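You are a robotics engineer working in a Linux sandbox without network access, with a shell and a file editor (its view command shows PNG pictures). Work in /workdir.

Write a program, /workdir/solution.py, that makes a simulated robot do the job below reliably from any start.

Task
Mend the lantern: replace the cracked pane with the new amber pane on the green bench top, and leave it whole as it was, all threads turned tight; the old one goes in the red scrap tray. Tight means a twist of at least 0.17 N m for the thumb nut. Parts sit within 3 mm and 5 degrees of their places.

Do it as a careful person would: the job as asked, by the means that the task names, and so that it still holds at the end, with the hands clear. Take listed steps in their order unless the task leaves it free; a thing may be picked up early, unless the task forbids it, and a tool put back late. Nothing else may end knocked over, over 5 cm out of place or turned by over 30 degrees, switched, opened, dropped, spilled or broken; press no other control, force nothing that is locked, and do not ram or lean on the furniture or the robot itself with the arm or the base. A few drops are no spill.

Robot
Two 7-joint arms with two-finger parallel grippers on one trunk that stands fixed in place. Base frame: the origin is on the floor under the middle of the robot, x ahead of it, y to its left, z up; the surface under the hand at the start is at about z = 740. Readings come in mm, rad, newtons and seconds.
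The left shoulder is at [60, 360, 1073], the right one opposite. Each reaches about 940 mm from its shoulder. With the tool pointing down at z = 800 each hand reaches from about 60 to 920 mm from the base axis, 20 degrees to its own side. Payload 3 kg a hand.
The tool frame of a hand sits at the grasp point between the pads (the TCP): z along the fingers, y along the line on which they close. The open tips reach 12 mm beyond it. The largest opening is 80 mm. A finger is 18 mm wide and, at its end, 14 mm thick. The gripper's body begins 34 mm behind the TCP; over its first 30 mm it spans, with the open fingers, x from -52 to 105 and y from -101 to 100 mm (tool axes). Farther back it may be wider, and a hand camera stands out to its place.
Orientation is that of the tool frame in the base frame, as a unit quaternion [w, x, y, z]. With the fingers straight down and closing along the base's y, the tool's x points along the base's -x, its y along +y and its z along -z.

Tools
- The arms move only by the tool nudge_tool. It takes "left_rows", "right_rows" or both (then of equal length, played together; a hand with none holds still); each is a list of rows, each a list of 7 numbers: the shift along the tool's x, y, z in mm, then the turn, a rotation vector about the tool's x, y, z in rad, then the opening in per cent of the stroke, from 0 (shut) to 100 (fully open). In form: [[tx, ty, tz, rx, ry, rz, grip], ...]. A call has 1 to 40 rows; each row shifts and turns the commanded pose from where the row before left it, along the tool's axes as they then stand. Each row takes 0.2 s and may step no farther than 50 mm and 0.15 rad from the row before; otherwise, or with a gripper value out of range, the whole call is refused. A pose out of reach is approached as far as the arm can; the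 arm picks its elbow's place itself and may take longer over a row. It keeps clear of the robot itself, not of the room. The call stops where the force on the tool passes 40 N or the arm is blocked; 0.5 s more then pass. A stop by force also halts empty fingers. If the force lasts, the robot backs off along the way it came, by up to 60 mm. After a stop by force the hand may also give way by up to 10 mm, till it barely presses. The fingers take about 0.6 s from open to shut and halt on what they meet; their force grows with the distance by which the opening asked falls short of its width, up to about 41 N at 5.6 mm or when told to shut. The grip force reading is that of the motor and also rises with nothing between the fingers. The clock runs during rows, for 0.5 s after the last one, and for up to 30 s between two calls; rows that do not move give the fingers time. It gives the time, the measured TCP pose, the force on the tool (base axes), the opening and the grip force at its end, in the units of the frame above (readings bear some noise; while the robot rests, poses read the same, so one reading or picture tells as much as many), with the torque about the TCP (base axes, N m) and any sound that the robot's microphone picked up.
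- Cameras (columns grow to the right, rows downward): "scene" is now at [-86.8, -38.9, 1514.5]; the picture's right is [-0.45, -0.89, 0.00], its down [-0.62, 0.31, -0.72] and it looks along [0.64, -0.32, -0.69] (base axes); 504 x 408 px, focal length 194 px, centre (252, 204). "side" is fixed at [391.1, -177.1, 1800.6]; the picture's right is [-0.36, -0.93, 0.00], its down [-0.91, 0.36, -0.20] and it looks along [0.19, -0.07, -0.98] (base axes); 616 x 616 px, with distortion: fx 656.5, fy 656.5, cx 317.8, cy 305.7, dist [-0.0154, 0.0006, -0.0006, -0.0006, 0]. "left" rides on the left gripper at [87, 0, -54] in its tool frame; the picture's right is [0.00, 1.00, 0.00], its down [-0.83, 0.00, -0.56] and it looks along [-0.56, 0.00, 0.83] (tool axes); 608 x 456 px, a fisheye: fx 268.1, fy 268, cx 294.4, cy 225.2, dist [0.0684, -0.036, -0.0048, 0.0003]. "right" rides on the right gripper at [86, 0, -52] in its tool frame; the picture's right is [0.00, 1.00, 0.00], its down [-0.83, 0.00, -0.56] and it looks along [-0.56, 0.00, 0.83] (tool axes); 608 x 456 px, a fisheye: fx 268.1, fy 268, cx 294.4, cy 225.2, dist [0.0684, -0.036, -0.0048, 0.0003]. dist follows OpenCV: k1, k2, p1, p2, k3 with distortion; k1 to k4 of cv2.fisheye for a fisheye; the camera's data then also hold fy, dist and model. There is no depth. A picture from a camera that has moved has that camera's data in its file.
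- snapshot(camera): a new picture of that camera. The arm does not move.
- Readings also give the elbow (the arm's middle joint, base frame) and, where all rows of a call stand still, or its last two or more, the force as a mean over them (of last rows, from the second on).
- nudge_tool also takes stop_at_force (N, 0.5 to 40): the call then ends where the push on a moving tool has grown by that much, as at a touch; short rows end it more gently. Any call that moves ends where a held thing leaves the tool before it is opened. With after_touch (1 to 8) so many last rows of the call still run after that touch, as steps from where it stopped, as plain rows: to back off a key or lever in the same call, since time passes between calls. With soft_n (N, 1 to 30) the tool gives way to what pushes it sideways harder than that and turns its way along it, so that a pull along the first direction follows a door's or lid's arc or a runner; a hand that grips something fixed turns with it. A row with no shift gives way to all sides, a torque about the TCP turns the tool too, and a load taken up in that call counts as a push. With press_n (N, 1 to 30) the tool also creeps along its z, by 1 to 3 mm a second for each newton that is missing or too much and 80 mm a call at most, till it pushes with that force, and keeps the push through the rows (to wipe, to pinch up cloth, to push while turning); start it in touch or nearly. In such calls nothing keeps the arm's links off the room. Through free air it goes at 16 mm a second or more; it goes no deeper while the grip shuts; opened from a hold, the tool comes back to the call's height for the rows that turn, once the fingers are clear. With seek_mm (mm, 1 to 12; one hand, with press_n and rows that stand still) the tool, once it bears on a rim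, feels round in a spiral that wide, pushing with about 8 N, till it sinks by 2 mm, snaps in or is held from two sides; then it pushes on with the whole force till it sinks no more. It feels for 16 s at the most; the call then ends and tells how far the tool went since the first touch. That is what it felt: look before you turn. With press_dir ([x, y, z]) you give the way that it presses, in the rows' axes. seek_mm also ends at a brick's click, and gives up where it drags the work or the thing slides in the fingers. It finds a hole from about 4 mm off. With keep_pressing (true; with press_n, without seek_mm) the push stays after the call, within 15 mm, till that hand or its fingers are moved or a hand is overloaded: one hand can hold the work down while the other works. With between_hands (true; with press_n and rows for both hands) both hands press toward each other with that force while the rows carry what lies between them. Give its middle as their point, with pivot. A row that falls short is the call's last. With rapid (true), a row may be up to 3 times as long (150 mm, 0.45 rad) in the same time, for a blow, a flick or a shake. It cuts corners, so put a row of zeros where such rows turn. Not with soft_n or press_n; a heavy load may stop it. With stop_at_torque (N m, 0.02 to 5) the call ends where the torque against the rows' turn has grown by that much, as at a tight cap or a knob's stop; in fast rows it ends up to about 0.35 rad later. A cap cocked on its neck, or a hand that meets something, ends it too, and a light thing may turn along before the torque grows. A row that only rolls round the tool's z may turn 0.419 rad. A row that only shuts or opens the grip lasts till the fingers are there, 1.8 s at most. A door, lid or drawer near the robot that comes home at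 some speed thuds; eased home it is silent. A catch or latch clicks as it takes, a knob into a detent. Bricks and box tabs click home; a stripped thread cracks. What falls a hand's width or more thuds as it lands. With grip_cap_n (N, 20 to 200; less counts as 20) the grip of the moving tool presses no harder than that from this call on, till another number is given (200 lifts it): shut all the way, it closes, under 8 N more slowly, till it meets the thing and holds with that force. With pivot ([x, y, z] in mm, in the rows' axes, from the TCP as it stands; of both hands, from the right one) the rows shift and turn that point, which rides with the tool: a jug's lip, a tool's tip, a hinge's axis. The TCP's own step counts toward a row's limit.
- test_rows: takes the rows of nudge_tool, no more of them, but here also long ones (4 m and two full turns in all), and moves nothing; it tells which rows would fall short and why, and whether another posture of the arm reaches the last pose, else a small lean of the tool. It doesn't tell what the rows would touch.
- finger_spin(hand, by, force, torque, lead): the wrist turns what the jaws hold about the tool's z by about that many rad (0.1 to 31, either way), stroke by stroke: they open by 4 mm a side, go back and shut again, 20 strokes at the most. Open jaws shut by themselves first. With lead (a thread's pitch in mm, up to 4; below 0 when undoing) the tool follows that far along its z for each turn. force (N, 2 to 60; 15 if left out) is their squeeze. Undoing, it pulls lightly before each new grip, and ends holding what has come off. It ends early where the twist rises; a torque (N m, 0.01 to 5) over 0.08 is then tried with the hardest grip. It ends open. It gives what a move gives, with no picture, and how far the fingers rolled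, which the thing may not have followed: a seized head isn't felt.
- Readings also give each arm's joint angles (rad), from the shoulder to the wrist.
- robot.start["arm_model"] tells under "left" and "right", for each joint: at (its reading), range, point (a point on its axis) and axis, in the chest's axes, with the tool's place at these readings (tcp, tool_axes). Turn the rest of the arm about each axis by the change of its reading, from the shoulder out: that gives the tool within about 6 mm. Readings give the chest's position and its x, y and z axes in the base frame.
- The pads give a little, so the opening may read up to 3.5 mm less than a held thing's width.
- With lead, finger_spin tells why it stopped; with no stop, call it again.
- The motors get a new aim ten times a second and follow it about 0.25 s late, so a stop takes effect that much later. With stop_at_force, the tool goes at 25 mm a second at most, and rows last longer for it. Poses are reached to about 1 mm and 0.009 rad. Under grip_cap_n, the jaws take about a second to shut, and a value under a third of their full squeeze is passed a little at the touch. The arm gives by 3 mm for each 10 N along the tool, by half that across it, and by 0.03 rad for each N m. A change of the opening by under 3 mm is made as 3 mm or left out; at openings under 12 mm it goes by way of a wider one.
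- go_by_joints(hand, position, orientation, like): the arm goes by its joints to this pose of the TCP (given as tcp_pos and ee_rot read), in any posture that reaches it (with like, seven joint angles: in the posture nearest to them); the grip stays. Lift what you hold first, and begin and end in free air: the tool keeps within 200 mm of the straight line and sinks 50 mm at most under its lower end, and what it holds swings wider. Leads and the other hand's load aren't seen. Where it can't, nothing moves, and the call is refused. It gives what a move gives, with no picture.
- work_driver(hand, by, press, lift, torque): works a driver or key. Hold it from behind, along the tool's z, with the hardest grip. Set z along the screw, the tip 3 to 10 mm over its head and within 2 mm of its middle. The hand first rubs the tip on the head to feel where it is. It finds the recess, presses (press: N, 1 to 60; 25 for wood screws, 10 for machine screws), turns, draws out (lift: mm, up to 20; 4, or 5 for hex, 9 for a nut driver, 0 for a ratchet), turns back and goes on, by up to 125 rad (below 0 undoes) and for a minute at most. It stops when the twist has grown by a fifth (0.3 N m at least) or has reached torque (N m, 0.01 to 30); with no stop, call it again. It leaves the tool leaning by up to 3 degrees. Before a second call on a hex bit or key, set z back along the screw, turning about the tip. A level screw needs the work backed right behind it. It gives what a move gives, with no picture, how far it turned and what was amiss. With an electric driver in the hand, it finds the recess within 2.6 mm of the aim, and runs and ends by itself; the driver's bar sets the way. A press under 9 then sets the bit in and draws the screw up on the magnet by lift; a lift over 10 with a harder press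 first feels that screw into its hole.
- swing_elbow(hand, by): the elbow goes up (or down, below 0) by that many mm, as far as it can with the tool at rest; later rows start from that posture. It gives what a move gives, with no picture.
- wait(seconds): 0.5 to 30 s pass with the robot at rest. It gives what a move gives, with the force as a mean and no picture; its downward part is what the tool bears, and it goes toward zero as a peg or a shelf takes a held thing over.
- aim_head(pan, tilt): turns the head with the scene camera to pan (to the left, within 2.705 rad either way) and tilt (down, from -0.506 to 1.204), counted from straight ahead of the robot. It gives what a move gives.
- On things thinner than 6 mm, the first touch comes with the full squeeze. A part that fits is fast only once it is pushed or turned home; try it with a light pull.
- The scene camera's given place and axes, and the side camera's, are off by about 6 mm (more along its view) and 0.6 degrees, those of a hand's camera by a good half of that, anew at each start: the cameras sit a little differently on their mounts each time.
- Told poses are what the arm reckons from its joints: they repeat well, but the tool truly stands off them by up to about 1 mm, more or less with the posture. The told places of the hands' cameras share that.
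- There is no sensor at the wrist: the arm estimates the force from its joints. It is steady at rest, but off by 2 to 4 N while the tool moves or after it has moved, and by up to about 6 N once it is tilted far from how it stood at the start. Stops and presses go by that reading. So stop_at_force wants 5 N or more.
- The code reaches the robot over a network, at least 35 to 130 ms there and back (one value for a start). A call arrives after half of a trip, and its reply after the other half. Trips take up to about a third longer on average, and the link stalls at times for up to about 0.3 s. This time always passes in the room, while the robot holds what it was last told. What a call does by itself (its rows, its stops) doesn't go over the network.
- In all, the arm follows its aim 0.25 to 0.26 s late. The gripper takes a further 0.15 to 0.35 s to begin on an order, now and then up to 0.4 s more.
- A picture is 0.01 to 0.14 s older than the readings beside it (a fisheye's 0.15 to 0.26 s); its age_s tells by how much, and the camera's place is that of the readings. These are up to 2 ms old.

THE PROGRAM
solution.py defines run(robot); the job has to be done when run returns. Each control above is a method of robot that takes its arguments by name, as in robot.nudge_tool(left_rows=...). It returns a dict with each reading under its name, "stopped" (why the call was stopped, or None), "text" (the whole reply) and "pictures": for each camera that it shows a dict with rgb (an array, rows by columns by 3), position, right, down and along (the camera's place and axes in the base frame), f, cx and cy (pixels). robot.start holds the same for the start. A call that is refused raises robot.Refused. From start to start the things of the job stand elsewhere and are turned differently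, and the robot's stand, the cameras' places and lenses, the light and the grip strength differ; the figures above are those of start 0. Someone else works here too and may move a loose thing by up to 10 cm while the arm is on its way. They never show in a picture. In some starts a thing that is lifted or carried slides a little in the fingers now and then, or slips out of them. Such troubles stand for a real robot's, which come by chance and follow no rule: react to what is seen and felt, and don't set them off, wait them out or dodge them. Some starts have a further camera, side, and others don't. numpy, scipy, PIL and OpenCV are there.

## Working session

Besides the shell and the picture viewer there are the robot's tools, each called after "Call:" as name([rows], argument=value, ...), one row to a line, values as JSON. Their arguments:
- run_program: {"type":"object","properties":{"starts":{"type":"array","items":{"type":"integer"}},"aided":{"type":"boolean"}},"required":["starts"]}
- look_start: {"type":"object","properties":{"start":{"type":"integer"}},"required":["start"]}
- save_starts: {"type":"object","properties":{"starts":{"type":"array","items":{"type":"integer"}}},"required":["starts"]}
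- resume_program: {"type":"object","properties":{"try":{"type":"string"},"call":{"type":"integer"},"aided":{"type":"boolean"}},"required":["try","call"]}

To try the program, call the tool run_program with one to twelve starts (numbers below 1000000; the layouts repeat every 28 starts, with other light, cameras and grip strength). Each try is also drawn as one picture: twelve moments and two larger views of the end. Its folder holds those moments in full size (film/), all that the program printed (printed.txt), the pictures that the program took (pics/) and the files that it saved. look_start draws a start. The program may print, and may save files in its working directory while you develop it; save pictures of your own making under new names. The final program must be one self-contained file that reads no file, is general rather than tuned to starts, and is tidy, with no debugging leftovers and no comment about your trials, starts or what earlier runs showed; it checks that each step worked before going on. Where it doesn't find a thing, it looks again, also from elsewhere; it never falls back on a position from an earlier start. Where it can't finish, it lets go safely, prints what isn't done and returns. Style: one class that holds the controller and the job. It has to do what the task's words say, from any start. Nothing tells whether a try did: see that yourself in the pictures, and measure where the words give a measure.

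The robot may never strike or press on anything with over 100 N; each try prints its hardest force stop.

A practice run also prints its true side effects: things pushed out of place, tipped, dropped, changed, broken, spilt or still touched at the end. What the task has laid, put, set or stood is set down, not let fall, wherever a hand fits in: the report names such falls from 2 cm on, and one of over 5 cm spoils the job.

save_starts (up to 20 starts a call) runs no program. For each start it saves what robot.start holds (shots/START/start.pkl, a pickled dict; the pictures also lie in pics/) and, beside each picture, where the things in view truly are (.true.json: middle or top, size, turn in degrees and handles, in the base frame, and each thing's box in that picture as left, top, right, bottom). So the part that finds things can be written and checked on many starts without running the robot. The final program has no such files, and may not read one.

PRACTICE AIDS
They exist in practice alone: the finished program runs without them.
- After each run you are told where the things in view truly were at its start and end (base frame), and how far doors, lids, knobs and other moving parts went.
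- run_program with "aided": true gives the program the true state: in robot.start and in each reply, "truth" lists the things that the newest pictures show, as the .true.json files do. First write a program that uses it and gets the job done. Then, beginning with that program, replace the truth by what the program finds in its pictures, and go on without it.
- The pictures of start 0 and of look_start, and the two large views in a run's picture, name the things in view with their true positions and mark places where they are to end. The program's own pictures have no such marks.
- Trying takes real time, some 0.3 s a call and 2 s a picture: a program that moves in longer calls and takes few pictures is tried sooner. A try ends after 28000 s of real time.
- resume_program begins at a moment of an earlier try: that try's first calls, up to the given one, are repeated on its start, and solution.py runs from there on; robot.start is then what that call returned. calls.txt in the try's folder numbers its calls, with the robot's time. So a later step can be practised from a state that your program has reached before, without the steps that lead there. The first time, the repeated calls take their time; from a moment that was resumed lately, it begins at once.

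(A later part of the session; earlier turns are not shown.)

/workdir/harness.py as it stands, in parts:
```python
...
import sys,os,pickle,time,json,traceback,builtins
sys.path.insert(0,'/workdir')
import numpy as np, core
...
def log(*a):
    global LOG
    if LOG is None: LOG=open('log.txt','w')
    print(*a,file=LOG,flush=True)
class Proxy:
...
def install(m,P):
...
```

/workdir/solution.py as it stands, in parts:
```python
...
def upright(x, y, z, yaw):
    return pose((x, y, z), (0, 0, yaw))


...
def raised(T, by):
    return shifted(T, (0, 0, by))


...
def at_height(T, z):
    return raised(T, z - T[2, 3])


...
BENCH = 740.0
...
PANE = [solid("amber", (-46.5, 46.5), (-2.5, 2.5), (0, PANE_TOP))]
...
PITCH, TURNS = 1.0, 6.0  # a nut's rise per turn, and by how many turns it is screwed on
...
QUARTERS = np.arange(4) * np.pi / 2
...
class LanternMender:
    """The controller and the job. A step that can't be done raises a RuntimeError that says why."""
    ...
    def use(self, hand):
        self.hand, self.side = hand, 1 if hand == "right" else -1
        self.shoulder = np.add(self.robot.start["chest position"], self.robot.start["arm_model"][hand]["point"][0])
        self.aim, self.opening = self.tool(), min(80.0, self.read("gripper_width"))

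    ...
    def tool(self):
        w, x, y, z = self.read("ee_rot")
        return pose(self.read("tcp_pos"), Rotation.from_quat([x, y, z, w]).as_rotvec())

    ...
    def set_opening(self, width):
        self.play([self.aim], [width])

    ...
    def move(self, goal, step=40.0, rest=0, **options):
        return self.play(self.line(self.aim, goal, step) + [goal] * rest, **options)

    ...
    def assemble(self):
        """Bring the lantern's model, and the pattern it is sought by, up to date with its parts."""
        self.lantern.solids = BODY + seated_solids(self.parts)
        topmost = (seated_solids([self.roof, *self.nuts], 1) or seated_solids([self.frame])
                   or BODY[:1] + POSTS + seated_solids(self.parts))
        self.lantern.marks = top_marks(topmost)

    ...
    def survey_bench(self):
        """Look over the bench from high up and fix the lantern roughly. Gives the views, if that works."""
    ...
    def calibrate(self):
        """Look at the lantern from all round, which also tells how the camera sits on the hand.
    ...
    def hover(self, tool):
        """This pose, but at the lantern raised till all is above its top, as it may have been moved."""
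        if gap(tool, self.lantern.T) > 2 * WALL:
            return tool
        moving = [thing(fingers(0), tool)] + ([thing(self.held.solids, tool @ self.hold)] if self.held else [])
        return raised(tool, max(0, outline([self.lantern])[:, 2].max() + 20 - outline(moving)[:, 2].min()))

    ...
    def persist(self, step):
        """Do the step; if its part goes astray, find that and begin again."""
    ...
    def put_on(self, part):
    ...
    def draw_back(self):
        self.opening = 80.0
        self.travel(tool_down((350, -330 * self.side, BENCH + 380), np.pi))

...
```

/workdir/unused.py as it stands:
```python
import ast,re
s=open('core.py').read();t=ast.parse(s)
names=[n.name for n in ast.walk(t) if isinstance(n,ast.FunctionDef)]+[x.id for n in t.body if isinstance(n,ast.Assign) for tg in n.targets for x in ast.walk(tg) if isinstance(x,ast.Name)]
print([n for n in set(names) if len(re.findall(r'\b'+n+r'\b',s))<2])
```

```bash
cd /workdir && cat > x12.py <<'E'
import sys;sys.path.insert(0,'/workdir')
import harness,core,traceback
from harness import *
def run(robot):
    P=Proxy(robot,428);m=LanternMender(P);P.m=m;install(m,P)
    m.use("right");m.old_pane=m.panes[0]
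    m.lantern.T=min((upright(564,-231,BENCH,np.radians(-142)+q) for q in QUARTERS),key=lambda T:min(np.linalg.norm((T@n.home)[:2,3]-(556,-304)) for n in m.nuts))
    nut=min(m.nuts,key=lambda n:np.linalg.norm((m.lantern.T@n.home)[:2,3]-(556,-304)))
    m.new_pane.solids=PANE;m.assemble()
    m.set_opening(36);m.move(m.hover(raised(m.aim,50)),rest=8)
    m.opening=80;m.move(at_height(m.aim,BENCH+400))
    high=m.survey_bench();m.calibrate();m.lantern.period=np.pi/2
    m.tray.T=upright(480,-570,BENCH,np.radians(-90));m.rack.T=upright(620,-555,BENCH,np.radians(-90))
    nut.turns=TURNS+0.3
    g0=m.grip_anew;p0=m.play;n=[0];arm=[0]
    def play(poses,openings=None,**k):
        if arm[0]:
            arm[0]=0;p0(poses[:1],openings[:1]);m.aim=m.tool();m.opening=openings[-1];log('FORCED STOP');return False
        return p0(poses,openings,**k)
    def grip_anew(*a):
        n[0]+=1;arm[0]=n[0]==2
        return g0(*a)
    m.play=play;m.grip_anew=grip_anew
    try:
        m.persist(lambda:m.put_on(nut));m.draw_back();print('done',n)
    except Exception: traceback.print_exc(file=sys.stdout)
E
printf 'import sys;sys.path.insert(0,"/workdir")\nimport x12\ndef run(robot):\n    x12.run(robot)\n' > solution.py
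```

```text
(no output)
```

Call:
resume_program(try="113_start1065", call=428, aided=true)

```text
start 1065: the program ran to its end; ended at 890 s after 51 calls; force stops 1, the hardest at 40 N; side effects: none; picture: runs/115_start1065/film.png
truly, at the start (base frame, mm): white lantern middle [561.0, -233.0, 807.0], turned -142.0 degrees; amber pane middle [520.0, -265.0, 795.0], turned -52.0 degrees; amber pane middle [620.0, -555.0, 791.0], turned -90.0 degrees; lantern frame middle [561.0, -233.0, 847.0], turned -142.0 degrees; lantern roof middle [561.0, -233.0, 878.0], turned -142.0 degrees; thumb nut middle [569.0, -160.0, 871.0], turned -142.0 degrees; thumb nut middle [552.0, -306.0, 871.0], turned -142.0 degrees; cracked pane middle [528.0, -192.0, 795.0], turned -142.0 degrees; red scrap tray top [480.0, -570.0, 744.0], turned -90.0 degrees; leaflet middle [772.0, -77.0, 885.0], turned -89.0 degrees; red scrap tray middle [480.0, -570.0, 752.0], turned -90.0 degrees
truly, at the end (base frame, mm): white lantern middle [565.0, -230.0, 807.0], turned -142.0 degrees; amber pane middle [523.0, -261.0, 795.0], turned -52.0 degrees; amber pane middle [533.0, -189.0, 795.0], turned 38.0 degrees; lantern frame middle [565.0, -230.0, 847.0], turned -143.0 degrees; lantern roof middle [565.0, -231.0, 878.0], turned -143.0 degrees; thumb nut middle [574.0, -157.0, 871.0], turned -163.0 degrees; thumb nut middle [555.0, -303.0, 871.0], turned -106.0 degrees; cracked pane middle [483.0, -561.0, 746.0], turned 165.0 degrees; red scrap tray top [480.0, -570.0, 744.0], turned -90.0 degrees
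done [1]
```

```bash
cd /workdir && cp cand_112.py solution.py; d=$(ls -d runs/115_*); grep -v "snap$\|    fit \|search" $d/log.txt | sed 's/ q7.*E\[[^]]*\]//' | cut -c1-190 | tail -n 130
```

```text
  #429 [807] 1  p[554.8, -304.9, 872.7] F[-2.0, -2.6, 0.4] Mz0.01 w36.0 stops so far: 1, the hardest at 40 N
  #430 [810] 10  p[555.3, -304.1, 933.0] F[-0.5, -1.4, -1.8] Mz-0.01 w36.0 stops so far: 1, the hardest at 40 N
  #431 [811] 6  p[555.3, -304.7, 1139.8] F[-0.3, -0.9, -3.0] Mz-0.01 w80.1 stops so far: 1, the hardest at 40 N
  #432 [814] 11  p[527.0, -447.5, 1110.6] F[0.1, -0.2, -0.7] Mz0.08 w80.1 stops so far: 1, the hardest at 40 N
  #433 snap [cracked pane [483.0, -561.0, 746.0] yaw165.0 tilt90]
  #434 [818] 14  p[428.3, -59.3, 1109.7] F[-0.4, -1.8, -0.8] Mz0.14 w80.1 stops so far: 1, the hardest at 40 N
  #435 snap [cracked pane [483.0, -561.0, 746.0] yaw165.0 tilt90]
  #436 [820] 10  p[535.3, -237.9, 1110.1] F[-1.2, -2.5, 0.3] Mz0.02 w80.1 stops so far: 1, the hardest at 40 N
  #437 snap [cracked pane [483.0, -561.0, 746.0] yaw165.0 tilt90]
  #438 [826] 25  p[564.7, -230.7, 1110.0] F[-0.9, -1.5, 0.3] Mz-0.06 w80.1 stops so far: 1, the hardest at 40 N
  #439 snap [cracked pane [483.0, -561.0, 746.0] yaw165.0 tilt90]
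 > calibrate
  #440 [832] 7  p[567.0, -230.8, 1020.4] F[-0.2, 0.1, -1.7] Mz0.07 w80.1 stops so far: 1, the hardest at 40 N
  #441 snap [cracked pane [483.0, -561.0, 746.0] yaw165.0 tilt90]
  #442 [834] 7  p[566.9, -230.5, 940.2] F[0.9, -1.7, -0.5] Mz0.16 w80.1 stops so far: 1, the hardest at 40 N
  #443 snap [cracked pane [483.0, -561.0, 746.0] yaw165.0 tilt90]
  #444 [837] 11  p[586.0, -59.5, 910.2] F[-0.7, -1.6, -1.4] Mz0.12 w80.1 stops so far: 1, the hardest at 40 N
  #445 snap [cracked pane [483.0, -561.0, 746.0] yaw165.0 tilt90]
  #446 [841] 17  p[646.7, -332.8, 909.9] F[-0.6, -1.7, -1.0] Mz0.09 w80.1 stops so far: 1, the hardest at 40 N
  #447 snap [cracked pane [483.0, -561.0, 746.0] yaw165.0 tilt90]
  #448 [844] 10  p[566.4, -231.0, 940.0] F[-0.1, -1.5, -0.8] Mz0.03 w80.1 stops so far: 1, the hardest at 40 N
  #449 snap [cracked pane [483.0, -561.0, 746.0] yaw165.0 tilt90]
  #450 [847] 12  p[464.7, -311.4, 910.1] F[0.1, 0.0, -1.4] Mz-0.01 w80.1 stops so far: 1, the hardest at 40 N
  #451 snap [cracked pane [483.0, -561.0, 746.0] yaw165.0 tilt90]
  #452 [852] 19  p[566.6, -230.4, 940.2] F[-0.8, -0.6, -1.4] Mz0.07 w80.1 stops so far: 1, the hardest at 40 N
  #453 snap [cracked pane [483.0, -561.0, 746.0] yaw165.0 tilt90]
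  #454 [854] 8  p[485.9, -128.9, 909.7] F[0.5, -1.9, -2.4] Mz0.05 w80.1 stops so far: 1, the hardest at 40 N
  #455 snap [cracked pane [483.0, -561.0, 746.0] yaw165.0 tilt90]
 > take a thumb nut
  #456 [860] 19  p[574.4, -158.3, 932.7] F[-0.3, -0.6, 0.1] Mz0.07 w36.0 stops so far: 1, the hardest at 40 N
  #457 snap [cracked pane [483.0, -561.0, 746.0] yaw165.0 tilt90]
  #458 [862] 4  p[574.2, -158.8, 901.8] F[0.8, -1.0, -0.4] Mz0.03 w36.0 stops so far: 1, the hardest at 40 N
  #459 [864] 6 {'stop_at_force': 6} p[574.5, -158.4, 875.1] F[-0.9, -1.0, 0.6] Mz0.18 w36.0 stops so far: 1, the hardest at 40 N
  #460 [865] 1  p[574.5, -158.3, 875.1] F[1.3, -0.2, 0.2] Mz0.26 w23.4 stops so far: 1, the hardest at 40 N
 < take True
 > screw_down
 > stroke_range 
 < stroke_range [np.float64(1.9649877810314993), np.float64(6.614987781031482)]
  #461 [868] 10  p[575.2, -158.7, 877.2] F[0.3, -1.1, -2.5] Mz0.09 w35.7 stops so far: 1, the hardest at 40 N
  #462 [869] 2  p[573.1, -157.6, 875.5] F[-0.3, -0.1, -2.0] Mz0.13 w24.5 stops so far: 1, the hardest at 40 N
  #463 snap [cracked pane [483.0, -561.0, 746.0] yaw165.0 tilt90]
 < dragged 0.001 382/0.76 313/0.62 91/0.18 73/0.15 92/0.18 90/0.17 [([565.0, -230.0, 807.0], -141.0), ([573.0, -157.0, 871.0], -161.0), ([557.0, -303.0, 871.0], -105.0)]
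  #464 [871] 1 {'press_n': 10} p[574.4, -157.3, 875.0] F[-4.3, 1.4, 6.4] Mz0.16 w24.1 stops so far: 1, the hardest at 40 N
  #465 snap [cracked pane [483.0, -561.0, 746.0] yaw165.0 tilt90]
 < dragged 0.010 379/0.77 369/0.75 118/0.24 92/0.18 62/0.12 71/0.14 [([565.0, -230.0, 807.0], -142.0), ([574.0, -157.0, 871.0], -162.0), ([557.0, -303.0, 871.0], -105.0)]
  #466 [873] 1 {'press_n': 10} p[575.0, -157.5, 874.5] F[-2.4, -1.3, 10.0] Mz0.12 w24.1 stops so far: 1, the hardest at 40 N
  #467 snap [cracked pane [483.0, -561.0, 746.0] yaw165.0 tilt90]
 < dragged 0.002 312/0.65 290/0.61 121/0.25 86/0.18 67/0.14 74/0.15 [([565.0, -230.0, 807.0], -142.0), ([574.0, -157.0, 871.0], -162.0), ([557.0, -303.0, 871.0], -105.0)]
  #468 [874] 1 {'press_n': 10} p[575.3, -157.5, 874.1] F[-2.3, -1.6, 8.5] Mz0.26 w23.4 stops so far: 1, the hardest at 40 N
  #469 snap [cracked pane [483.0, -561.0, 746.0] yaw165.0 tilt90]
 < dragged -0.007 373/0.79 305/0.64 84/0.18 78/0.16 80/0.16 67/0.14 [([565.0, -230.0, 807.0], -142.0), ([574.0, -157.0, 871.0], -162.0), ([557.0, -303.0, 871.0], -105.0)]
  #470 [876] 1 {'press_n': 10} p[575.7, -157.4, 874.2] F[-1.9, -2.0, 10.7] Mz0.57 w23.4 stops so far: 1, the hardest at 40 N
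  #471 snap [cracked pane [483.0, -561.0, 746.0] yaw165.0 tilt90]
 < dragged 0.013 359/0.77 362/0.77 103/0.22 94/0.20 76/0.16 57/0.12 [([565.0, -230.0, 807.0], -142.0), ([574.0, -157.0, 871.0], -163.0), ([555.0, -303.0, 871.0], -105.0)]
  #472 [877] 1 {'press_n': 10} p[575.9, -157.5, 874.3] F[-1.5, -2.4, 10.6] Mz0.54 w23.4 stops so far: 1, the hardest at 40 N
  #473 snap [cracked pane [483.0, -561.0, 746.0] yaw165.0 tilt90]
 < dragged 0.009 318/0.73 327/0.75 78/0.17 77/0.16 67/0.14 58/0.12 [([565.0, -230.0, 807.0], -142.0), ([574.0, -157.0, 871.0], -163.0), ([555.0, -303.0, 871.0], -106.0)]
  #474 [879] 1 {'press_n': 10} p[575.8, -157.6, 874.2] F[-0.7, -0.3, 10.3] Mz0.4 w24.1 stops so far: 1, the hardest at 40 N
  #475 snap [cracked pane [483.0, -561.0, 746.0] yaw165.0 tilt90]
 < dragged -0.009 292/0.71 227/0.55 62/0.14 66/0.15 56/0.13 57/0.12 [([565.0, -230.0, 807.0], -142.0), ([574.0, -157.0, 871.0], -163.0), ([555.0, -303.0, 871.0], -106.0)]
 > let_go
  #476 [881] 2  p[574.6, -157.5, 873.5] F[2.2, 1.5, 0.7] Mz0.13 w35.7 stops so far: 1, the hardest at 40 N
  #477 [882] 6  p[573.3, -158.4, 907.5] F[-0.6, 0.4, -3.2] Mz0.11 w36.0 stops so far: 1, the hardest at 40 N
  #478 snap [cracked pane [483.0, -561.0, 746.0] yaw165.0 tilt90]
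  #479 [890] 32  p[347.7, -327.3, 1118.0] F[0.4, -1.3, -0.8] Mz0.0 w80.1 stops so far: 1, the hardest at 40 N
```

```bash
cd /workdir && sed -i 's/^    nut.turns=TURNS+0.3/    nut=min(m.nuts,key=lambda n:np.linalg.norm((m.lantern.T@n.home)[:2,3]-(556,-304)));nut.turns=TURNS+0.3/; s/arm\[0\]=n\[0\]==2/arm[0]=n[0]==1/' x12.py && printf 'import sys;sys.path.insert(0,"/workdir")\nimport x12\ndef run(robot):\n    x12.run(robot)\n' > solution.py
```

```text
(no output)
```

Call:
resume_program(try="113_start1065", call=428, aided=true)

```text
start 1065: the program ran to its end; ended at 949 s after 81 calls; force stops 1, the hardest at 40 N; side effects: none; picture: runs/116_start1065/film.png
truly, at the start (base frame, mm): white lantern middle [561.0, -233.0, 807.0], turned -142.0 degrees; amber pane middle [520.0, -265.0, 795.0], turned -52.0 degrees; amber pane middle [620.0, -555.0, 791.0], turned -90.0 degrees; lantern frame middle [561.0, -233.0, 847.0], turned -142.0 degrees; lantern roof middle [561.0, -233.0, 878.0], turned -142.0 degrees; thumb nut middle [569.0, -160.0, 871.0], turned -142.0 degrees; thumb nut middle [552.0, -306.0, 871.0], turned -142.0 degrees; cracked pane middle [528.0, -192.0, 795.0], turned -142.0 degrees; red scrap tray top [480.0, -570.0, 744.0], turned -90.0 degrees; leaflet middle [772.0, -77.0, 885.0], turned -89.0 degrees; red scrap tray middle [480.0, -570.0, 752.0], turned -90.0 degrees
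truly, at the end (base frame, mm): white lantern middle [565.0, -230.0, 807.0], turned -143.0 degrees; amber pane middle [523.0, -261.0, 795.0], turned -53.0 degrees; amber pane middle [534.0, -189.0, 795.0], turned 37.0 degrees; lantern frame middle [565.0, -229.0, 847.0], turned -143.0 degrees; lantern roof middle [566.0, -230.0, 878.0], turned -143.0 degrees; thumb nut middle [575.0, -157.0, 871.0], turned -162.0 degrees; thumb nut middle [555.0, -303.0, 871.0], turned -108.0 degrees; cracked pane middle [483.0, -561.0, 746.0], turned 165.0 degrees; red scrap tray top [480.0, -570.0, 744.0], turned -90.0 degrees
done [2]
```

```bash
cd /workdir && cp cand_112.py solution.py; d=$(ls -d runs/116_*); grep -v " snap\|    fit \|search" $d/log.txt | sed 's/ q7.*E\[[^]]*\]//; s/stops so far.*N//; s/< dragged \([-0-9.]*\) .*\[(\[5[0-9.]*, -2/dr \1 [-2/' | cut -c1-150 | sed -n '17,$p' | head -n 150
```

```text
 > take a thumb nut
  #456 [861] 19  p[557.2, -304.2, 932.9] F[-0.8, -0.6, -1.5] Mz0.11 w36.0 
  #458 [862] 4  p[557.4, -303.7, 901.9] F[-0.4, -1.0, 1.0] Mz0.07 w36.0 
  #459 [864] 6 {'stop_at_force': 6} p[557.4, -303.6, 874.9] F[0.7, -0.6, 0.1] Mz0.21 w36.0 
  #460 [865] 1  p[557.1, -303.8, 874.9] F[-1.2, -0.8, 1.0] Mz0.26 w23.8 
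 < take True
 > screw_down
 > stroke_range 
 < stroke_range [np.float64(1.7038851743201793), np.float64(6.353885174320163)]
  #461 [866] 1  p[557.1, -303.8, 874.9] F[-0.9, -0.8, 0.0] Mz0.22 w23.8 
FORCED STOP
  #462 [867] 1  p[557.2, -303.8, 875.0] F[0.5, -0.7, 0.1] Mz0.22 w35.7 
 > recover
  #463 [870] 10  p[556.7, -304.0, 933.0] F[-0.4, -1.7, -1.3] Mz0.15 w35.7 
 > find a thumb nut 
  #464 [872] 9  p[526.3, -306.9, 1040.7] F[0.4, -1.6, 0.8] Mz0.06 w35.7 
  #466 [876] 15  p[548.7, -274.9, 1040.2] F[-0.7, -2.7, -0.9] Mz0.2 w35.7 
  #468 [882] 25  p[558.1, -333.3, 1040.5] F[0.4, 0.0, -1.9] Mz0.15 w35.7 
  #470 [886] 15  p[586.1, -307.6, 1040.4] F[0.3, -1.9, -0.8] Mz0.11 w35.7 
    sightings 4 [[557.0, -304.0, 876.0], [508.0, -563.0, 757.0], [494.0, -535.0, 785.0]]
  #472 [893] 25  p[526.7, -307.6, 977.7] F[0.4, -2.4, -0.2] Mz-0.03 w35.7 
  #474 [897] 15  p[548.7, -274.7, 976.3] F[0.4, -2.0, -2.3] Mz0.12 w35.7 
  #476 [903] 27  p[558.2, -334.4, 976.7] F[0.3, -1.3, -0.1] Mz0.06 w35.7 
  #478 [907] 15  p[586.3, -308.0, 975.9] F[0.0, -0.7, -0.4] Mz0.04 w35.7 
    MADE nut 4 [557.5, -304.2, 871.0] yaw38 tilt0 seated1 best n/a TRUE [([573.0, -159.0, 871.0], -161.0, 0), ([556.0, -305.0, 871.0], -105.0, 0)]
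 > take a thumb nut
  #480 [916] 20  p[558.2, -304.0, 932.9] F[0.0, -1.6, 0.5] Mz0.26 w35.7 
  #482 [918] 4  p[557.5, -304.3, 901.6] F[-1.3, -1.0, -0.5] Mz0.0 w35.7 
  #483 [920] 6 {'stop_at_force': 6} p[557.7, -304.2, 875.2] F[-0.6, -0.5, -0.2] Mz0.08 w35.7 
  #484 [921] 1  p[557.7, -304.3, 875.3] F[-1.2, -1.0, 0.0] Mz0.08 w23.8 
 < take True
 > screw_down
 > stroke_range 
 < stroke_range [np.float64(1.7027678831706443), np.float64(6.352767883170628)]
  #485 [924] 10  p[557.6, -304.7, 877.8] F[-0.2, -0.6, -0.2] Mz-0.06 w36.0 
  #486 [925] 2  p[557.8, -304.8, 875.8] F[-0.7, -2.6, 2.1] Mz0.08 w23.4 
 dr -0.000 [-232.0, 807.0], -141.0), ([573.0, -159.0, 871.0], -161.0), ([556.0, -305.0, 871.0], -105.0)]
  #488 [927] 1 {'press_n': 10} p[557.7, -304.5, 875.6] F[-1.8, -2.3, 6.3] Mz0.29 w23.8 
 dr 0.007 [-231.0, 807.0], -142.0), ([573.0, -158.0, 871.0], -162.0), ([556.0, -304.0, 871.0], -105.0)]
  #490 [928] 1 {'press_n': 10} p[558.3, -304.7, 875.3] F[-1.4, -4.0, 9.0] Mz0.41 w24.1 
 dr 0.003 [-231.0, 807.0], -142.0), ([573.0, -158.0, 871.0], -162.0), ([556.0, -304.0, 871.0], -105.0)]
  #492 [930] 1 {'press_n': 10} p[558.3, -304.9, 874.9] F[0.0, -4.6, 9.1] Mz0.25 w24.5 
 dr -0.004 [-231.0, 807.0], -142.0), ([573.0, -158.0, 871.0], -162.0), ([556.0, -304.0, 871.0], -106.0)]
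  #494 [931] 1 {'press_n': 10} p[558.6, -305.1, 874.1] F[-1.4, -3.8, 9.3] Mz0.18 w24.5 
 dr -0.003 [-231.0, 807.0], -142.0), ([573.0, -158.0, 871.0], -162.0), ([556.0, -304.0, 871.0], -106.0)]
  #496 [933] 1 {'press_n': 10} p[558.5, -305.3, 873.9] F[-2.2, -4.1, 8.9] Mz0.11 w24.1 
 dr -0.002 [-231.0, 807.0], -142.0), ([573.0, -158.0, 871.0], -162.0), ([556.0, -304.0, 871.0], -106.0)]
  #498 [934] 1 {'press_n': 10} p[558.3, -305.5, 873.9] F[-3.2, -5.9, 10.4] Mz0.19 w23.8 
 dr 0.001 [-231.0, 807.0], -142.0), ([573.0, -158.0, 871.0], -162.0), ([556.0, -304.0, 871.0], -106.0)]
  #500 [936] 1 {'press_n': 10} p[558.4, -305.4, 874.0] F[-1.8, -6.8, 9.4] Mz0.61 w23.4 
 dr 0.005 [-231.0, 807.0], -142.0), ([574.0, -158.0, 871.0], -162.0), ([556.0, -304.0, 871.0], -106.0)]
  #502 [937] 1 {'press_n': 10} p[558.3, -305.4, 874.2] F[-4.5, -6.5, 9.8] Mz0.63 w23.4 
    HELD off [-2.5   2.53  1.  ] tilt 0 0
 dr 0.004 [-230.0, 807.0], -142.0), ([574.0, -157.0, 871.0], -162.0), ([556.0, -303.0, 871.0], -107.0)]
  #504 [939] 1 {'press_n': 10} p[558.2, -305.5, 874.2] F[-1.6, -6.3, 9.9] Mz0.48 w23.8 
    HELD off [-2.38  2.67  1.  ] tilt 0 0
 dr 0.004 [-230.0, 807.0], -142.0), ([575.0, -157.0, 871.0], -162.0), ([556.0, -303.0, 871.0], -107.0)]
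 > let_go
  #506 [941] 2  p[557.7, -303.9, 872.6] F[-0.8, -1.6, 1.4] Mz0.13 w36.0 
  #507 [943] 6  p[557.5, -304.3, 907.2] F[-0.4, -0.1, -1.7] Mz0.06 w35.7 
  #509 [949] 28  p[349.8, -329.2, 1117.7] F[1.2, -0.1, -0.8] Mz0.16 w80.1 
```

```bash
cd /workdir && cp core.py solution.py && cp core.py cand_117.py && python unused.py; awk 'length>120' solution.py | wc -l; diff solution.py cand_112.py
```

```text
['__init__']
0
1687,1688c1687
<             self.set_opening(self.held.opening)
<             self.lose(self.held, "can't be gripped anew, since the hand met something")
---
>             raise RuntimeError("the hand met something beside a nut")
```

Call:
run_program(starts=[1065,1067,1068,1069,1070,1071,1072,1073,1074,1075,1076,1077], aided=false)

```text
start 1065: the program ran to its end; ended at 755 s after 406 calls; force stops 0; side effects: none; picture: runs/117_start1065/film.png
truly, at the start (base frame, mm): white lantern middle [561.0, -233.0, 807.0], turned -142.0 degrees; amber pane middle [520.0, -265.0, 795.0], turned -52.0 degrees; amber pane middle [620.0, -555.0, 791.0], turned -90.0 degrees; lantern frame middle [561.0, -233.0, 847.0], turned -142.0 degrees; lantern roof middle [561.0, -233.0, 878.0], turned -142.0 degrees; thumb nut middle [569.0, -160.0, 871.0], turned -142.0 degrees; thumb nut middle [552.0, -306.0, 871.0], turned -142.0 degrees; cracked pane middle [528.0, -192.0, 795.0], turned -142.0 degrees; red scrap tray top [480.0, -570.0, 744.0], turned -90.0 degrees; leaflet middle [772.0, -77.0, 885.0], turned -89.0 degrees; red scrap tray middle [480.0, -570.0, 752.0], turned -90.0 degrees
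truly, at the end (base frame, mm): white lantern middle [565.0, -231.0, 807.0], turned -142.0 degrees; amber pane middle [524.0, -263.0, 795.0], turned -52.0 degrees; amber pane middle [533.0, -190.0, 795.0], turned 38.0 degrees; lantern frame middle [566.0, -231.0, 847.0], turned -142.0 degrees; lantern roof middle [566.0, -231.0, 878.0], turned -142.0 degrees; thumb nut middle [574.0, -158.0, 871.0], turned -116.0 degrees; thumb nut middle [557.0, -304.0, 871.0], turned -88.0 degrees; cracked pane middle [480.0, -569.0, 746.0], turned 165.0 degrees; red scrap tray top [480.0, -570.0, 744.0], turned -90.0 degrees
The lantern is mended.

start 1067: the program ran to its end; ended at 749 s after 409 calls; force stops 0; side effects: none; picture: runs/117_start1067/film.png
truly, at the start (base frame, mm): white lantern middle [443.0, -189.0, 807.0], turned -93.0 degrees; amber pane middle [446.0, -137.0, 795.0], turned -3.0 degrees; amber pane middle [441.0, -241.0, 795.0], turned -3.0 degrees; amber pane middle [520.0, -605.0, 791.0], turned -90.0 degrees; lantern frame middle [443.0, -189.0, 847.0], turned -93.0 degrees; lantern roof middle [443.0, -189.0, 878.0], turned -93.0 degrees; thumb nut middle [394.0, -135.0, 871.0], turned -93.0 degrees; thumb nut middle [493.0, -244.0, 871.0], turned -93.0 degrees; cracked pane middle [391.0, -187.0, 795.0], turned -93.0 degrees; red scrap tray top [502.0, -452.0, 744.0], turned 9.0 degrees; red scrap tray middle [502.0, -452.0, 752.0], turned 9.0 degrees; leaflet middle [696.0, -161.0, 885.0], turned -93.0 degrees; light switch rocker middle [785.0, 150.0, 1193.0], turned to 7.0 degrees (shut -7.0, open 7.0)
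truly, at the end (base frame, mm): white lantern middle [442.0, -190.0, 807.0], turned -93.0 degrees; amber pane middle [445.0, -139.0, 795.0], turned -3.0 degrees; amber pane middle [440.0, -243.0, 795.0], turned -3.0 degrees; amber pane middle [391.0, -188.0, 795.0], turned 87.0 degrees; lantern frame middle [443.0, -191.0, 847.0], turned -92.0 degrees; lantern roof middle [442.0, -191.0, 878.0], turned -93.0 degrees; thumb nut middle [393.0, -136.0, 871.0], turned -146.0 degrees; thumb nut middle [492.0, -245.0, 871.0], turned -107.0 degrees; cracked pane middle [503.0, -445.0, 746.0], turned 158.0 degrees; red scrap tray top [502.0, -451.0, 744.0], turned 8.0 degrees; red scrap tray middle [502.0, -451.0, 752.0], turned 8.0 degrees
truly, parts that move: light switch rocker turns from -7 (shut) to 7 (open) degrees: 7 at the start, 7 to 7 on the way, 7 at the end
The lantern is mended.

start 1068: the program ran to its end; ended at 768 s after 415 calls; force stops 0; side effects: none; picture: runs/117_start1068/film.png
truly, at the start (base frame, mm): white lantern middle [613.0, 298.0, 807.0], turned -113.0 degrees; amber pane middle [593.0, 250.0, 795.0], turned -23.0 degrees; amber pane middle [866.0, 81.0, 791.0], turned -45.0 degrees; lantern frame middle [613.0, 298.0, 847.0], turned -113.0 degrees; lantern roof middle [613.0, 298.0, 878.0], turned -113.0 degrees; thumb nut middle [585.0, 366.0, 871.0], turned -113.0 degrees; thumb nut middle [641.0, 230.0, 871.0], turned -113.0 degrees; cracked pane middle [565.0, 318.0, 795.0], turned -113.0 degrees; red scrap tray top [742.0, 50.0, 744.0], turned -133.0 degrees; leaflet middle [742.0, 419.0, 885.0], turned -46.0 degrees; red scrap tray middle [742.0, 50.0, 752.0], turned -133.0 degrees
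truly, at the end (base frame, mm): white lantern middle [613.0, 299.0, 807.0], turned -118.0 degrees; amber pane middle [588.0, 253.0, 795.0], turned -28.0 degrees; amber pane middle [567.0, 324.0, 795.0], turned -118.0 degrees; lantern frame middle [613.0, 299.0, 847.0], turned -118.0 degrees; lantern roof middle [613.0, 299.0, 878.0], turned -118.0 degrees; thumb nut middle [591.0, 370.0, 871.0], turned -57.0 degrees; thumb nut middle [634.0, 229.0, 871.0], turned -46.0 degrees; cracked pane middle [741.0, 49.0, 746.0], turned -28.0 degrees; red scrap tray top [742.0, 50.0, 744.0], turned -133.0 degrees
The lantern is mended.

start 1069: the program ran to its end; ended at 761 s after 413 calls; force stops 0; side effects: none; picture: runs/117_start1069/film.png
truly, at the start (base frame, mm): white lantern middle [610.0, 149.0, 807.0], turned -65.0 degrees; amber pane middle [588.0, 196.0, 795.0], turned 25.0 degrees; amber pane middle [632.0, 101.0, 795.0], turned 25.0 degrees; amber pane middle [866.0, -60.0, 791.0], turned -45.0 degrees; lantern frame middle [610.0, 149.0, 847.0], turned -65.0 degrees; lantern roof middle [610.0, 149.0, 878.0], turned -65.0 degrees; thumb nut middle [541.0, 174.0, 871.0], turned -65.0 degrees; thumb nut middle [679.0, 123.0, 871.0], turned -65.0 degrees; cracked pane middle [563.0, 127.0, 795.0], turned -65.0 degrees; red scrap tray top [694.0, -102.0, 744.0], turned 130.0 degrees; leaflet middle [682.0, 389.0, 885.0], turned -41.0 degrees; light switch rocker middle [520.0, 662.0, 1193.0], turned to 7.0 degrees (shut -7.0, open 7.0); red scrap tray middle [694.0, -102.0, 752.0], turned 130.0 degrees
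truly, at the end (base frame, mm): white lantern middle [612.0, 149.0, 807.0], turned -69.0 degrees; amber pane middle [593.0, 198.0, 795.0], turned 21.0 degrees; amber pane middle [630.0, 100.0, 795.0], turned 21.0 degrees; amber pane middle [564.0, 131.0, 795.0], turned -69.0 degrees; lantern frame middle [612.0, 149.0, 847.0], turned -69.0 degrees; lantern roof middle [612.0, 149.0, 878.0], turned -69.0 degrees; thumb nut middle [545.0, 179.0, 871.0], turned 4.0 degrees; thumb nut middle [679.0, 119.0, 871.0], turned 19.0 degrees; cracked pane middle [688.0, -106.0, 746.0], turned -50.0 degrees; red scrap tray top [691.0, -104.0, 744.0], turned 130.0 degrees; leaflet middle [682.0, 389.0, 885.0], turned -41.0 degrees
truly, parts that move: light switch rocker turns from -7 (shut) to 7 (open) degrees: 7 at the start, 7 to 7 on the way, 7 at the end
The lantern is mended.

start 1070: the program ran to its end; ended at 747 s after 403 calls; force stops 0; side effects: none; picture: runs/117_start1070/film.png
truly, at the start (base frame, mm): white lantern middle [635.0, -247.0, 807.0], turned -119.0 degrees; amber pane middle [610.0, -292.0, 795.0], turned -29.0 degrees; amber pane middle [620.0, -555.0, 791.0], turned -90.0 degrees; lantern frame middle [635.0, -247.0, 847.0], turned -119.0 degrees; lantern roof middle [635.0, -247.0, 878.0], turned -119.0 degrees; thumb nut middle [615.0, -176.0, 871.0], turned -119.0 degrees; thumb nut middle [655.0, -317.0, 871.0], turned -119.0 degrees; cracked pane middle [590.0, -221.0, 795.0], turned -119.0 degrees; red scrap tray top [483.0, -490.0, 744.0], turned -20.0 degrees; red scrap tray middle [483.0, -490.0, 752.0], turned -20.0 degrees
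truly, at the end (base frame, mm): white lantern middle [631.0, -242.0, 807.0], turned -123.0 degrees; amber pane middle [603.0, -285.0, 795.0], turned -33.0 degrees; amber pane middle [588.0, -214.0, 795.0], turned 57.0 degrees; lantern frame middle [631.0, -242.0, 847.0], turned -123.0 degrees; lantern roof middle [631.0, -242.0, 878.0], turned -123.0 degrees; thumb nut middle [616.0, -170.0, 871.0], turned -96.0 degrees; thumb nut middle [647.0, -314.0, 871.0], turned -155.0 degrees; cracked pane middle [479.0, -498.0, 746.0], turned 160.0 degrees; red scrap tray top [483.0, -490.0, 744.0], turned -20.0 degrees; red scrap tray middle [483.0, -490.0, 752.0], turned -20.0 degrees
The lantern is mended.

start 1071: the program ran to its end; ended at 873 s after 462 calls; force stops 1, the hardest at 40 N; side effects: none; picture: runs/117_start1071/film.png
truly, at the start (base frame, mm): white lantern middle [422.0, -163.0, 807.0], turned -131.0 degrees; amber pane middle [456.0, -124.0, 795.0], turned -41.0 degrees; amber pane middle [387.0, -202.0, 795.0], turned -41.0 degrees; amber pane middle [520.0, -505.0, 791.0], turned -90.0 degrees; lantern frame middle [422.0, -163.0, 847.0], turned -131.0 degrees; lantern roof middle [422.0, -163.0, 878.0], turned -131.0 degrees; thumb nut middle [417.0, -89.0, 871.0], turned -131.0 degrees; thumb nut middle [426.0, -236.0, 871.0], turned -131.0 degrees; cracked pane middle [382.0, -129.0, 795.0], turned -131.0 degrees; red scrap tray top [392.0, -396.0, 744.0], turned 174.0 degrees; red scrap tray middle [392.0, -396.0, 752.0], turned 174.0 degrees; leaflet middle [686.0, -42.0, 885.0], turned -93.0 degrees
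truly, at the end (base frame, mm): white lantern middle [418.0, -164.0, 807.0], turned -134.0 degrees; amber pane middle [454.0, -127.0, 795.0], turned -44.0 degrees; amber pane middle [381.0, -201.0, 795.0], turned -44.0 degrees; amber pane middle [380.0, -128.0, 795.0], turned 46.0 degrees; lantern frame middle [417.0, -164.0, 847.0], turned -134.0 degrees; lantern roof middle [418.0, -164.0, 878.0], turned -134.0 degrees; thumb nut middle [417.0, -90.0, 871.0], turned -117.0 degrees; thumb nut middle [419.0, -238.0, 871.0], turned -96.0 degrees; cracked pane middle [397.0, -397.0, 746.0], turned 99.0 degrees; red scrap tray top [392.0, -396.0, 744.0], turned 174.0 degrees; red scrap tray middle [392.0, -396.0, 752.0], turned 174.0 degrees
The lantern is mended.

start 1072: the program ran to its end; ended at 751 s after 401 calls; force stops 0; side effects: none; picture: runs/117_start1072/film.png
truly, at the start (base frame, mm): white lantern middle [569.0, 240.0, 807.0], turned -90.0 degrees; amber pane middle [621.0, 240.0, 795.0], turned -90.0 degrees; amber pane middle [569.0, 292.0, 795.0], turned 0.0 degrees; amber pane middle [569.0, 188.0, 795.0], turned 0.0 degrees; amber pane middle [866.0, 11.0, 791.0], turned -45.0 degrees; lantern frame middle [569.0, 240.0, 847.0], turned -90.0 degrees; lantern roof middle [569.0, 240.0, 878.0], turned -90.0 degrees; thumb nut middle [517.0, 293.0, 871.0], turned -90.0 degrees; thumb nut middle [621.0, 188.0, 871.0], turned -90.0 degrees; cracked pane middle [517.0, 241.0, 795.0], turned -90.0 degrees; red scrap tray top [699.0, -25.0, 744.0], turned -135.0 degrees; light switch rocker middle [520.0, 732.0, 1193.0], turned to 7.0 degrees (shut -7.0, open 7.0); leaflet middle [711.0, 419.0, 885.0], turned -38.0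 degrees; red scrap tray middle [699.0, -25.0, 752.0], turned -135.0 degrees
truly, at the end (base frame, mm): white lantern middle [569.0, 240.0, 807.0], turned -93.0 degrees; amber pane middle [621.0, 238.0, 795.0], turned -93.0 degrees; amber pane middle [566.0, 188.0, 795.0], turned -3.0 degrees; amber pane middle [517.0, 242.0, 795.0], turned -93.0 degrees; lantern frame middle [568.0, 240.0, 847.0], turned -93.0 degrees; lantern roof middle [568.0, 239.0, 878.0], turned -93.0 degrees; thumb nut middle [520.0, 294.0, 871.0], turned -1.0 degrees; thumb nut middle [618.0, 185.0, 871.0], turned 0.0 degrees; cracked pane middle [700.0, -24.0, 746.0], turned -30.0 degrees; red scrap tray top [699.0, -25.0, 744.0], turned -135.0 degrees; light switch rocker middle [520.0, 732.0, 1193.0], turned to 7.0 degrees (shut -7.0, open 7.0)
truly, parts that move: light switch rocker turns from -7 (shut) to 7 (open) degrees: 7 at the start, 7 to 7 on the way, 7 at the end
The lantern is mended.

start 1073: the program ran to its end; ended at 817 s after 477 calls; force stops 0; side effects: none; picture: runs/117_start1073/film.png
truly, at the start (base frame, mm): white lantern middle [669.0, 48.0, 807.0], turned -33.0 degrees; amber pane middle [626.0, 76.0, 795.0], turned 57.0 degrees; amber pane middle [866.0, -60.0, 791.0], turned -45.0 degrees; lantern frame middle [669.0, 48.0, 847.0], turned -33.0 degrees; lantern roof middle [669.0, 48.0, 878.0], turned -33.0 degrees; thumb nut middle [597.0, 33.0, 871.0], turned -33.0 degrees; thumb nut middle [741.0, 63.0, 871.0], turned -33.0 degrees; cracked pane middle [641.0, 4.0, 795.0], turned -33.0 degrees; red scrap tray top [778.0, -170.0, 744.0], turned -45.0 degrees; leaflet middle [670.0, 388.0, 885.0], turned -48.0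 degrees; red scrap tray middle [778.0, -170.0, 752.0], turned -45.0 degrees
truly, at the end (base frame, mm): white lantern middle [667.0, 46.0, 807.0], turned -36.0 degrees; amber pane middle [625.0, 77.0, 795.0], turned 54.0 degrees; amber pane middle [636.0, 4.0, 795.0], turned 144.0 degrees; lantern frame middle [666.0, 46.0, 847.0], turned -36.0 degrees; lantern roof middle [667.0, 46.0, 878.0], turned -36.0 degrees; thumb nut middle [594.0, 35.0, 871.0], turned 65.0 degrees; thumb nut middle [740.0, 57.0, 871.0], turned 58.0 degrees; cracked pane middle [778.0, -169.0, 746.0], turned -120.0 degrees; red scrap tray top [778.0, -170.0, 744.0], turned -45.0 degrees; leaflet middle [670.0, 388.0, 885.0], turned -48.0 degrees
truly, parts that move: light switch rocker turns from -7 (shut) to 7 (open) degrees: 7 at the start, 7 to 7 on the way, 7 at the end
The lantern is mended.

start 1074: the program ran to its end; ended at 926 s after 537 calls; force stops 0; side effects: none; picture: runs/117_start1074/film.png
truly, at the start (base frame, mm): white lantern middle [616.0, 270.0, 807.0], turned -9.0 degrees; amber pane middle [565.0, 278.0, 795.0], turned 81.0 degrees; amber pane middle [668.0, 262.0, 795.0], turned 81.0 degrees; amber pane middle [866.0, 11.0, 791.0], turned -45.0 degrees; lantern frame middle [616.0, 270.0, 847.0], turned -9.0 degrees; lantern roof middle [616.0, 270.0, 878.0], turned -9.0 degrees; thumb nut middle [556.0, 227.0, 871.0], turned -9.0 degrees; thumb nut middle [676.0, 313.0, 871.0], turned -9.0 degrees; cracked pane middle [608.0, 219.0, 795.0], turned -9.0 degrees; red scrap tray top [772.0, -61.0, 744.0], turned 120.0 degrees; leaflet middle [700.0, 452.0, 885.0], turned -44.0 degrees; light switch rocker middle [520.0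, 732.0, 1193.0], turned to 7.0 degrees (shut -7.0, open 7.0); red scrap tray middle [772.0, -61.0, 752.0], turned 120.0 degrees
truly, at the end (base frame, mm): white lantern middle [610.0, 278.0, 807.0], turned -20.0 degrees; amber pane middle [561.0, 295.0, 795.0], turned 70.0 degrees; amber pane middle [659.0, 260.0, 795.0], turned 70.0 degrees; amber pane middle [593.0, 229.0, 795.0], turned -20.0 degrees; lantern frame middle [610.0, 278.0, 847.0], turned -20.0 degrees; lantern roof middle [611.0, 278.0, 878.0], turned -20.0 degrees; thumb nut middle [544.0, 247.0, 871.0], turned 90.0 degrees; thumb nut middle [677.0, 309.0, 871.0], turned 94.0 degrees; cracked pane middle [765.0, -64.0, 746.0], turned -60.0 degrees; red scrap tray top [768.0, -63.0, 744.0], turned 120.0 degrees; light switch rocker middle [520.0, 732.0, 1193.0], turned to 7.0 degrees (shut -7.0, open 7.0)
truly, parts that move: light switch rocker turns from -7 (shut) to 7 (open) degrees: 7 at the start, 7 to 7 on the way, 7 at the end
The lantern is mended.

start 1075: the program ran to its end; ended at 737 s after 395 calls; force stops 0; side effects: none; picture: runs/117_start1075/film.png
truly, at the start (base frame, mm): white lantern middle [668.0, 91.0, 807.0], turned -89.0 degrees; amber pane middle [719.0, 92.0, 795.0], turned -89.0 degrees; amber pane middle [666.0, 143.0, 795.0], turned 1.0 degrees; amber pane middle [669.0, 39.0, 795.0], turned 1.0 degrees; amber pane middle [866.0, 11.0, 791.0], turned -45.0 degrees; lantern frame middle [668.0, 91.0, 847.0], turned -89.0 degrees; lantern roof middle [668.0, 91.0, 878.0], turned -89.0 degrees; thumb nut middle [614.0, 142.0, 871.0], turned -89.0 degrees; thumb nut middle [721.0, 40.0, 871.0], turned -89.0 degrees; cracked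 pane middle [615.0, 90.0, 795.0], turned -89.0 degrees; red scrap tray top [778.0, -99.0, 744.0], turned -45.0 degrees; leaflet middle [697.0, 407.0, 885.0], turned -52.0 degrees; red scrap tray middle [778.0, -99.0, 752.0], turned -45.0 degrees
truly, at the end (base frame, mm): white lantern middle [670.0, 90.0, 807.0], turned -91.0 degrees; amber pane middle [722.0, 89.0, 795.0], turned -91.0 degrees; amber pane middle [670.0, 37.0, 795.0], turned -1.0 degrees; amber pane middle [618.0, 91.0, 795.0], turned -91.0 degrees; lantern frame middle [670.0, 89.0, 847.0], turned -91.0 degrees; lantern roof middle [670.0, 90.0, 878.0], turned -91.0 degrees; thumb nut middle [619.0, 143.0, 871.0], turned 8.0 degrees; thumb nut middle [722.0, 37.0, 871.0], turned 14.0 degrees; cracked pane middle [778.0, -99.0, 746.0], turned -75.0 degrees; red scrap tray top [778.0, -99.0, 744.0], turned -45.0 degrees; leaflet middle [697.0, 407.0, 885.0], turned -52.0 degrees
truly, parts that move: light switch rocker turns from -7 (shut) to 7 (open) degrees: 7 at the start, 7 to 7 on the way, 7 at the end
The lantern is mended.

start 1076: the program ran to its end; ended at 777 s after 445 calls; force stops 0; side effects: none; picture: runs/117_start1076/film.png
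truly, at the start (base frame, mm): white lantern middle [594.0, 235.0, 807.0], turned -45.0 degrees; amber pane middle [557.0, 272.0, 795.0], turned 45.0 degrees; amber pane middle [630.0, 198.0, 795.0], turned 45.0 degrees; amber pane middle [866.0, 81.0, 791.0], turned -45.0 degrees; lantern frame middle [594.0, 235.0, 847.0], turned -45.0 degrees; lantern roof middle [594.0, 235.0, 878.0], turned -45.0 degrees; thumb nut middle [520.0, 235.0, 871.0], turned -45.0 degrees; thumb nut middle [667.0, 235.0, 871.0], turned -45.0 degrees; cracked pane middle [557.0, 198.0, 795.0], turned -45.0 degrees; red scrap tray top [733.0, 30.0, 744.0], turned -41.0 degrees; leaflet middle [679.0, 485.0, 885.0], turned -59.0 degrees; red scrap tray middle [733.0, 30.0, 752.0], turned -41.0 degrees
truly, at the end (base frame, mm): white lantern middle [593.0, 236.0, 807.0], turned -47.0 degrees; amber pane middle [558.0, 275.0, 795.0], turned 43.0 degrees; amber pane middle [628.0, 198.0, 795.0], turned 43.0 degrees; amber pane middle [555.0, 200.0, 795.0], turned -47.0 degrees; lantern frame middle [592.0, 237.0, 847.0], turned -47.0 degrees; lantern roof middle [592.0, 236.0, 878.0], turned -47.0 degrees; thumb nut middle [519.0, 239.0, 871.0], turned 46.0 degrees; thumb nut middle [666.0, 233.0, 871.0], turned 41.0 degrees; cracked pane middle [729.0, 22.0, 746.0], turned -26.0 degrees; red scrap tray top [730.0, 24.0, 744.0], turned -41.0 degrees; leaflet middle [679.0, 485.0, 885.0], turned -59.0 degrees
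truly, parts that move: light switch rocker turns from -7 (shut) to 7 (open) degrees: 7 at the start, 7 to 7 on the way, 7 at the end
The lantern is mended.

start 1077: the program ran to its end; ended at 781 s after 408 calls; force stops 0; side effects: none; picture: runs/117_start1077/film.png
truly, at the start (base frame, mm): white lantern middle [635.0, 135.0, 807.0], turned -54.0 degrees; amber pane middle [605.0, 177.0, 795.0], turned 36.0 degrees; amber pane middle [666.0, 93.0, 795.0], turned 36.0 degrees; amber pane middle [866.0, -60.0, 791.0], turned -45.0 degrees; lantern frame middle [635.0, 135.0, 847.0], turned -54.0 degrees; lantern roof middle [635.0, 135.0, 878.0], turned -54.0 degrees; thumb nut middle [563.0, 146.0, 871.0], turned -54.0 degrees; thumb nut middle [708.0, 123.0, 871.0], turned -54.0 degrees; cracked pane middle [593.0, 104.0, 795.0], turned -54.0 degrees; red scrap tray top [778.0, -170.0, 744.0], turned -45.0 degrees; leaflet middle [666.0, 402.0, 885.0], turned -40.0 degrees; light switch rocker middle [520.0, 662.0, 1193.0], turned to 7.0 degrees (shut -7.0, open 7.0); red scrap tray middle [778.0, -170.0, 752.0], turned -45.0 degrees
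truly, at the end (base frame, mm): white lantern middle [635.0, 133.0, 807.0], turned -55.0 degrees; amber pane middle [605.0, 176.0, 795.0], turned 35.0 degrees; amber pane middle [664.0, 90.0, 795.0], turned 35.0 degrees; amber pane middle [591.0, 103.0, 795.0], turned -55.0 degrees; lantern frame middle [634.0, 133.0, 847.0], turned -55.0 degrees; lantern roof middle [635.0, 133.0, 878.0], turned -55.0 degrees; thumb nut middle [562.0, 146.0, 871.0], turned 33.0 degrees; thumb nut middle [707.0, 120.0, 871.0], turned 38.0 degrees; cracked pane middle [784.0, -172.0, 746.0], turned -120.0 degrees; red scrap tray top [778.0, -170.0, 744.0], turned -45.0 degrees; leaflet middle [666.0, 402.0, 885.0], turned -40.0 degrees
truly, parts that move: light switch rocker turns from -7 (shut) to 7 (open) degrees: 7 at the start, 7 to 7 on the way, 7 at the end
The lantern is mended.
```

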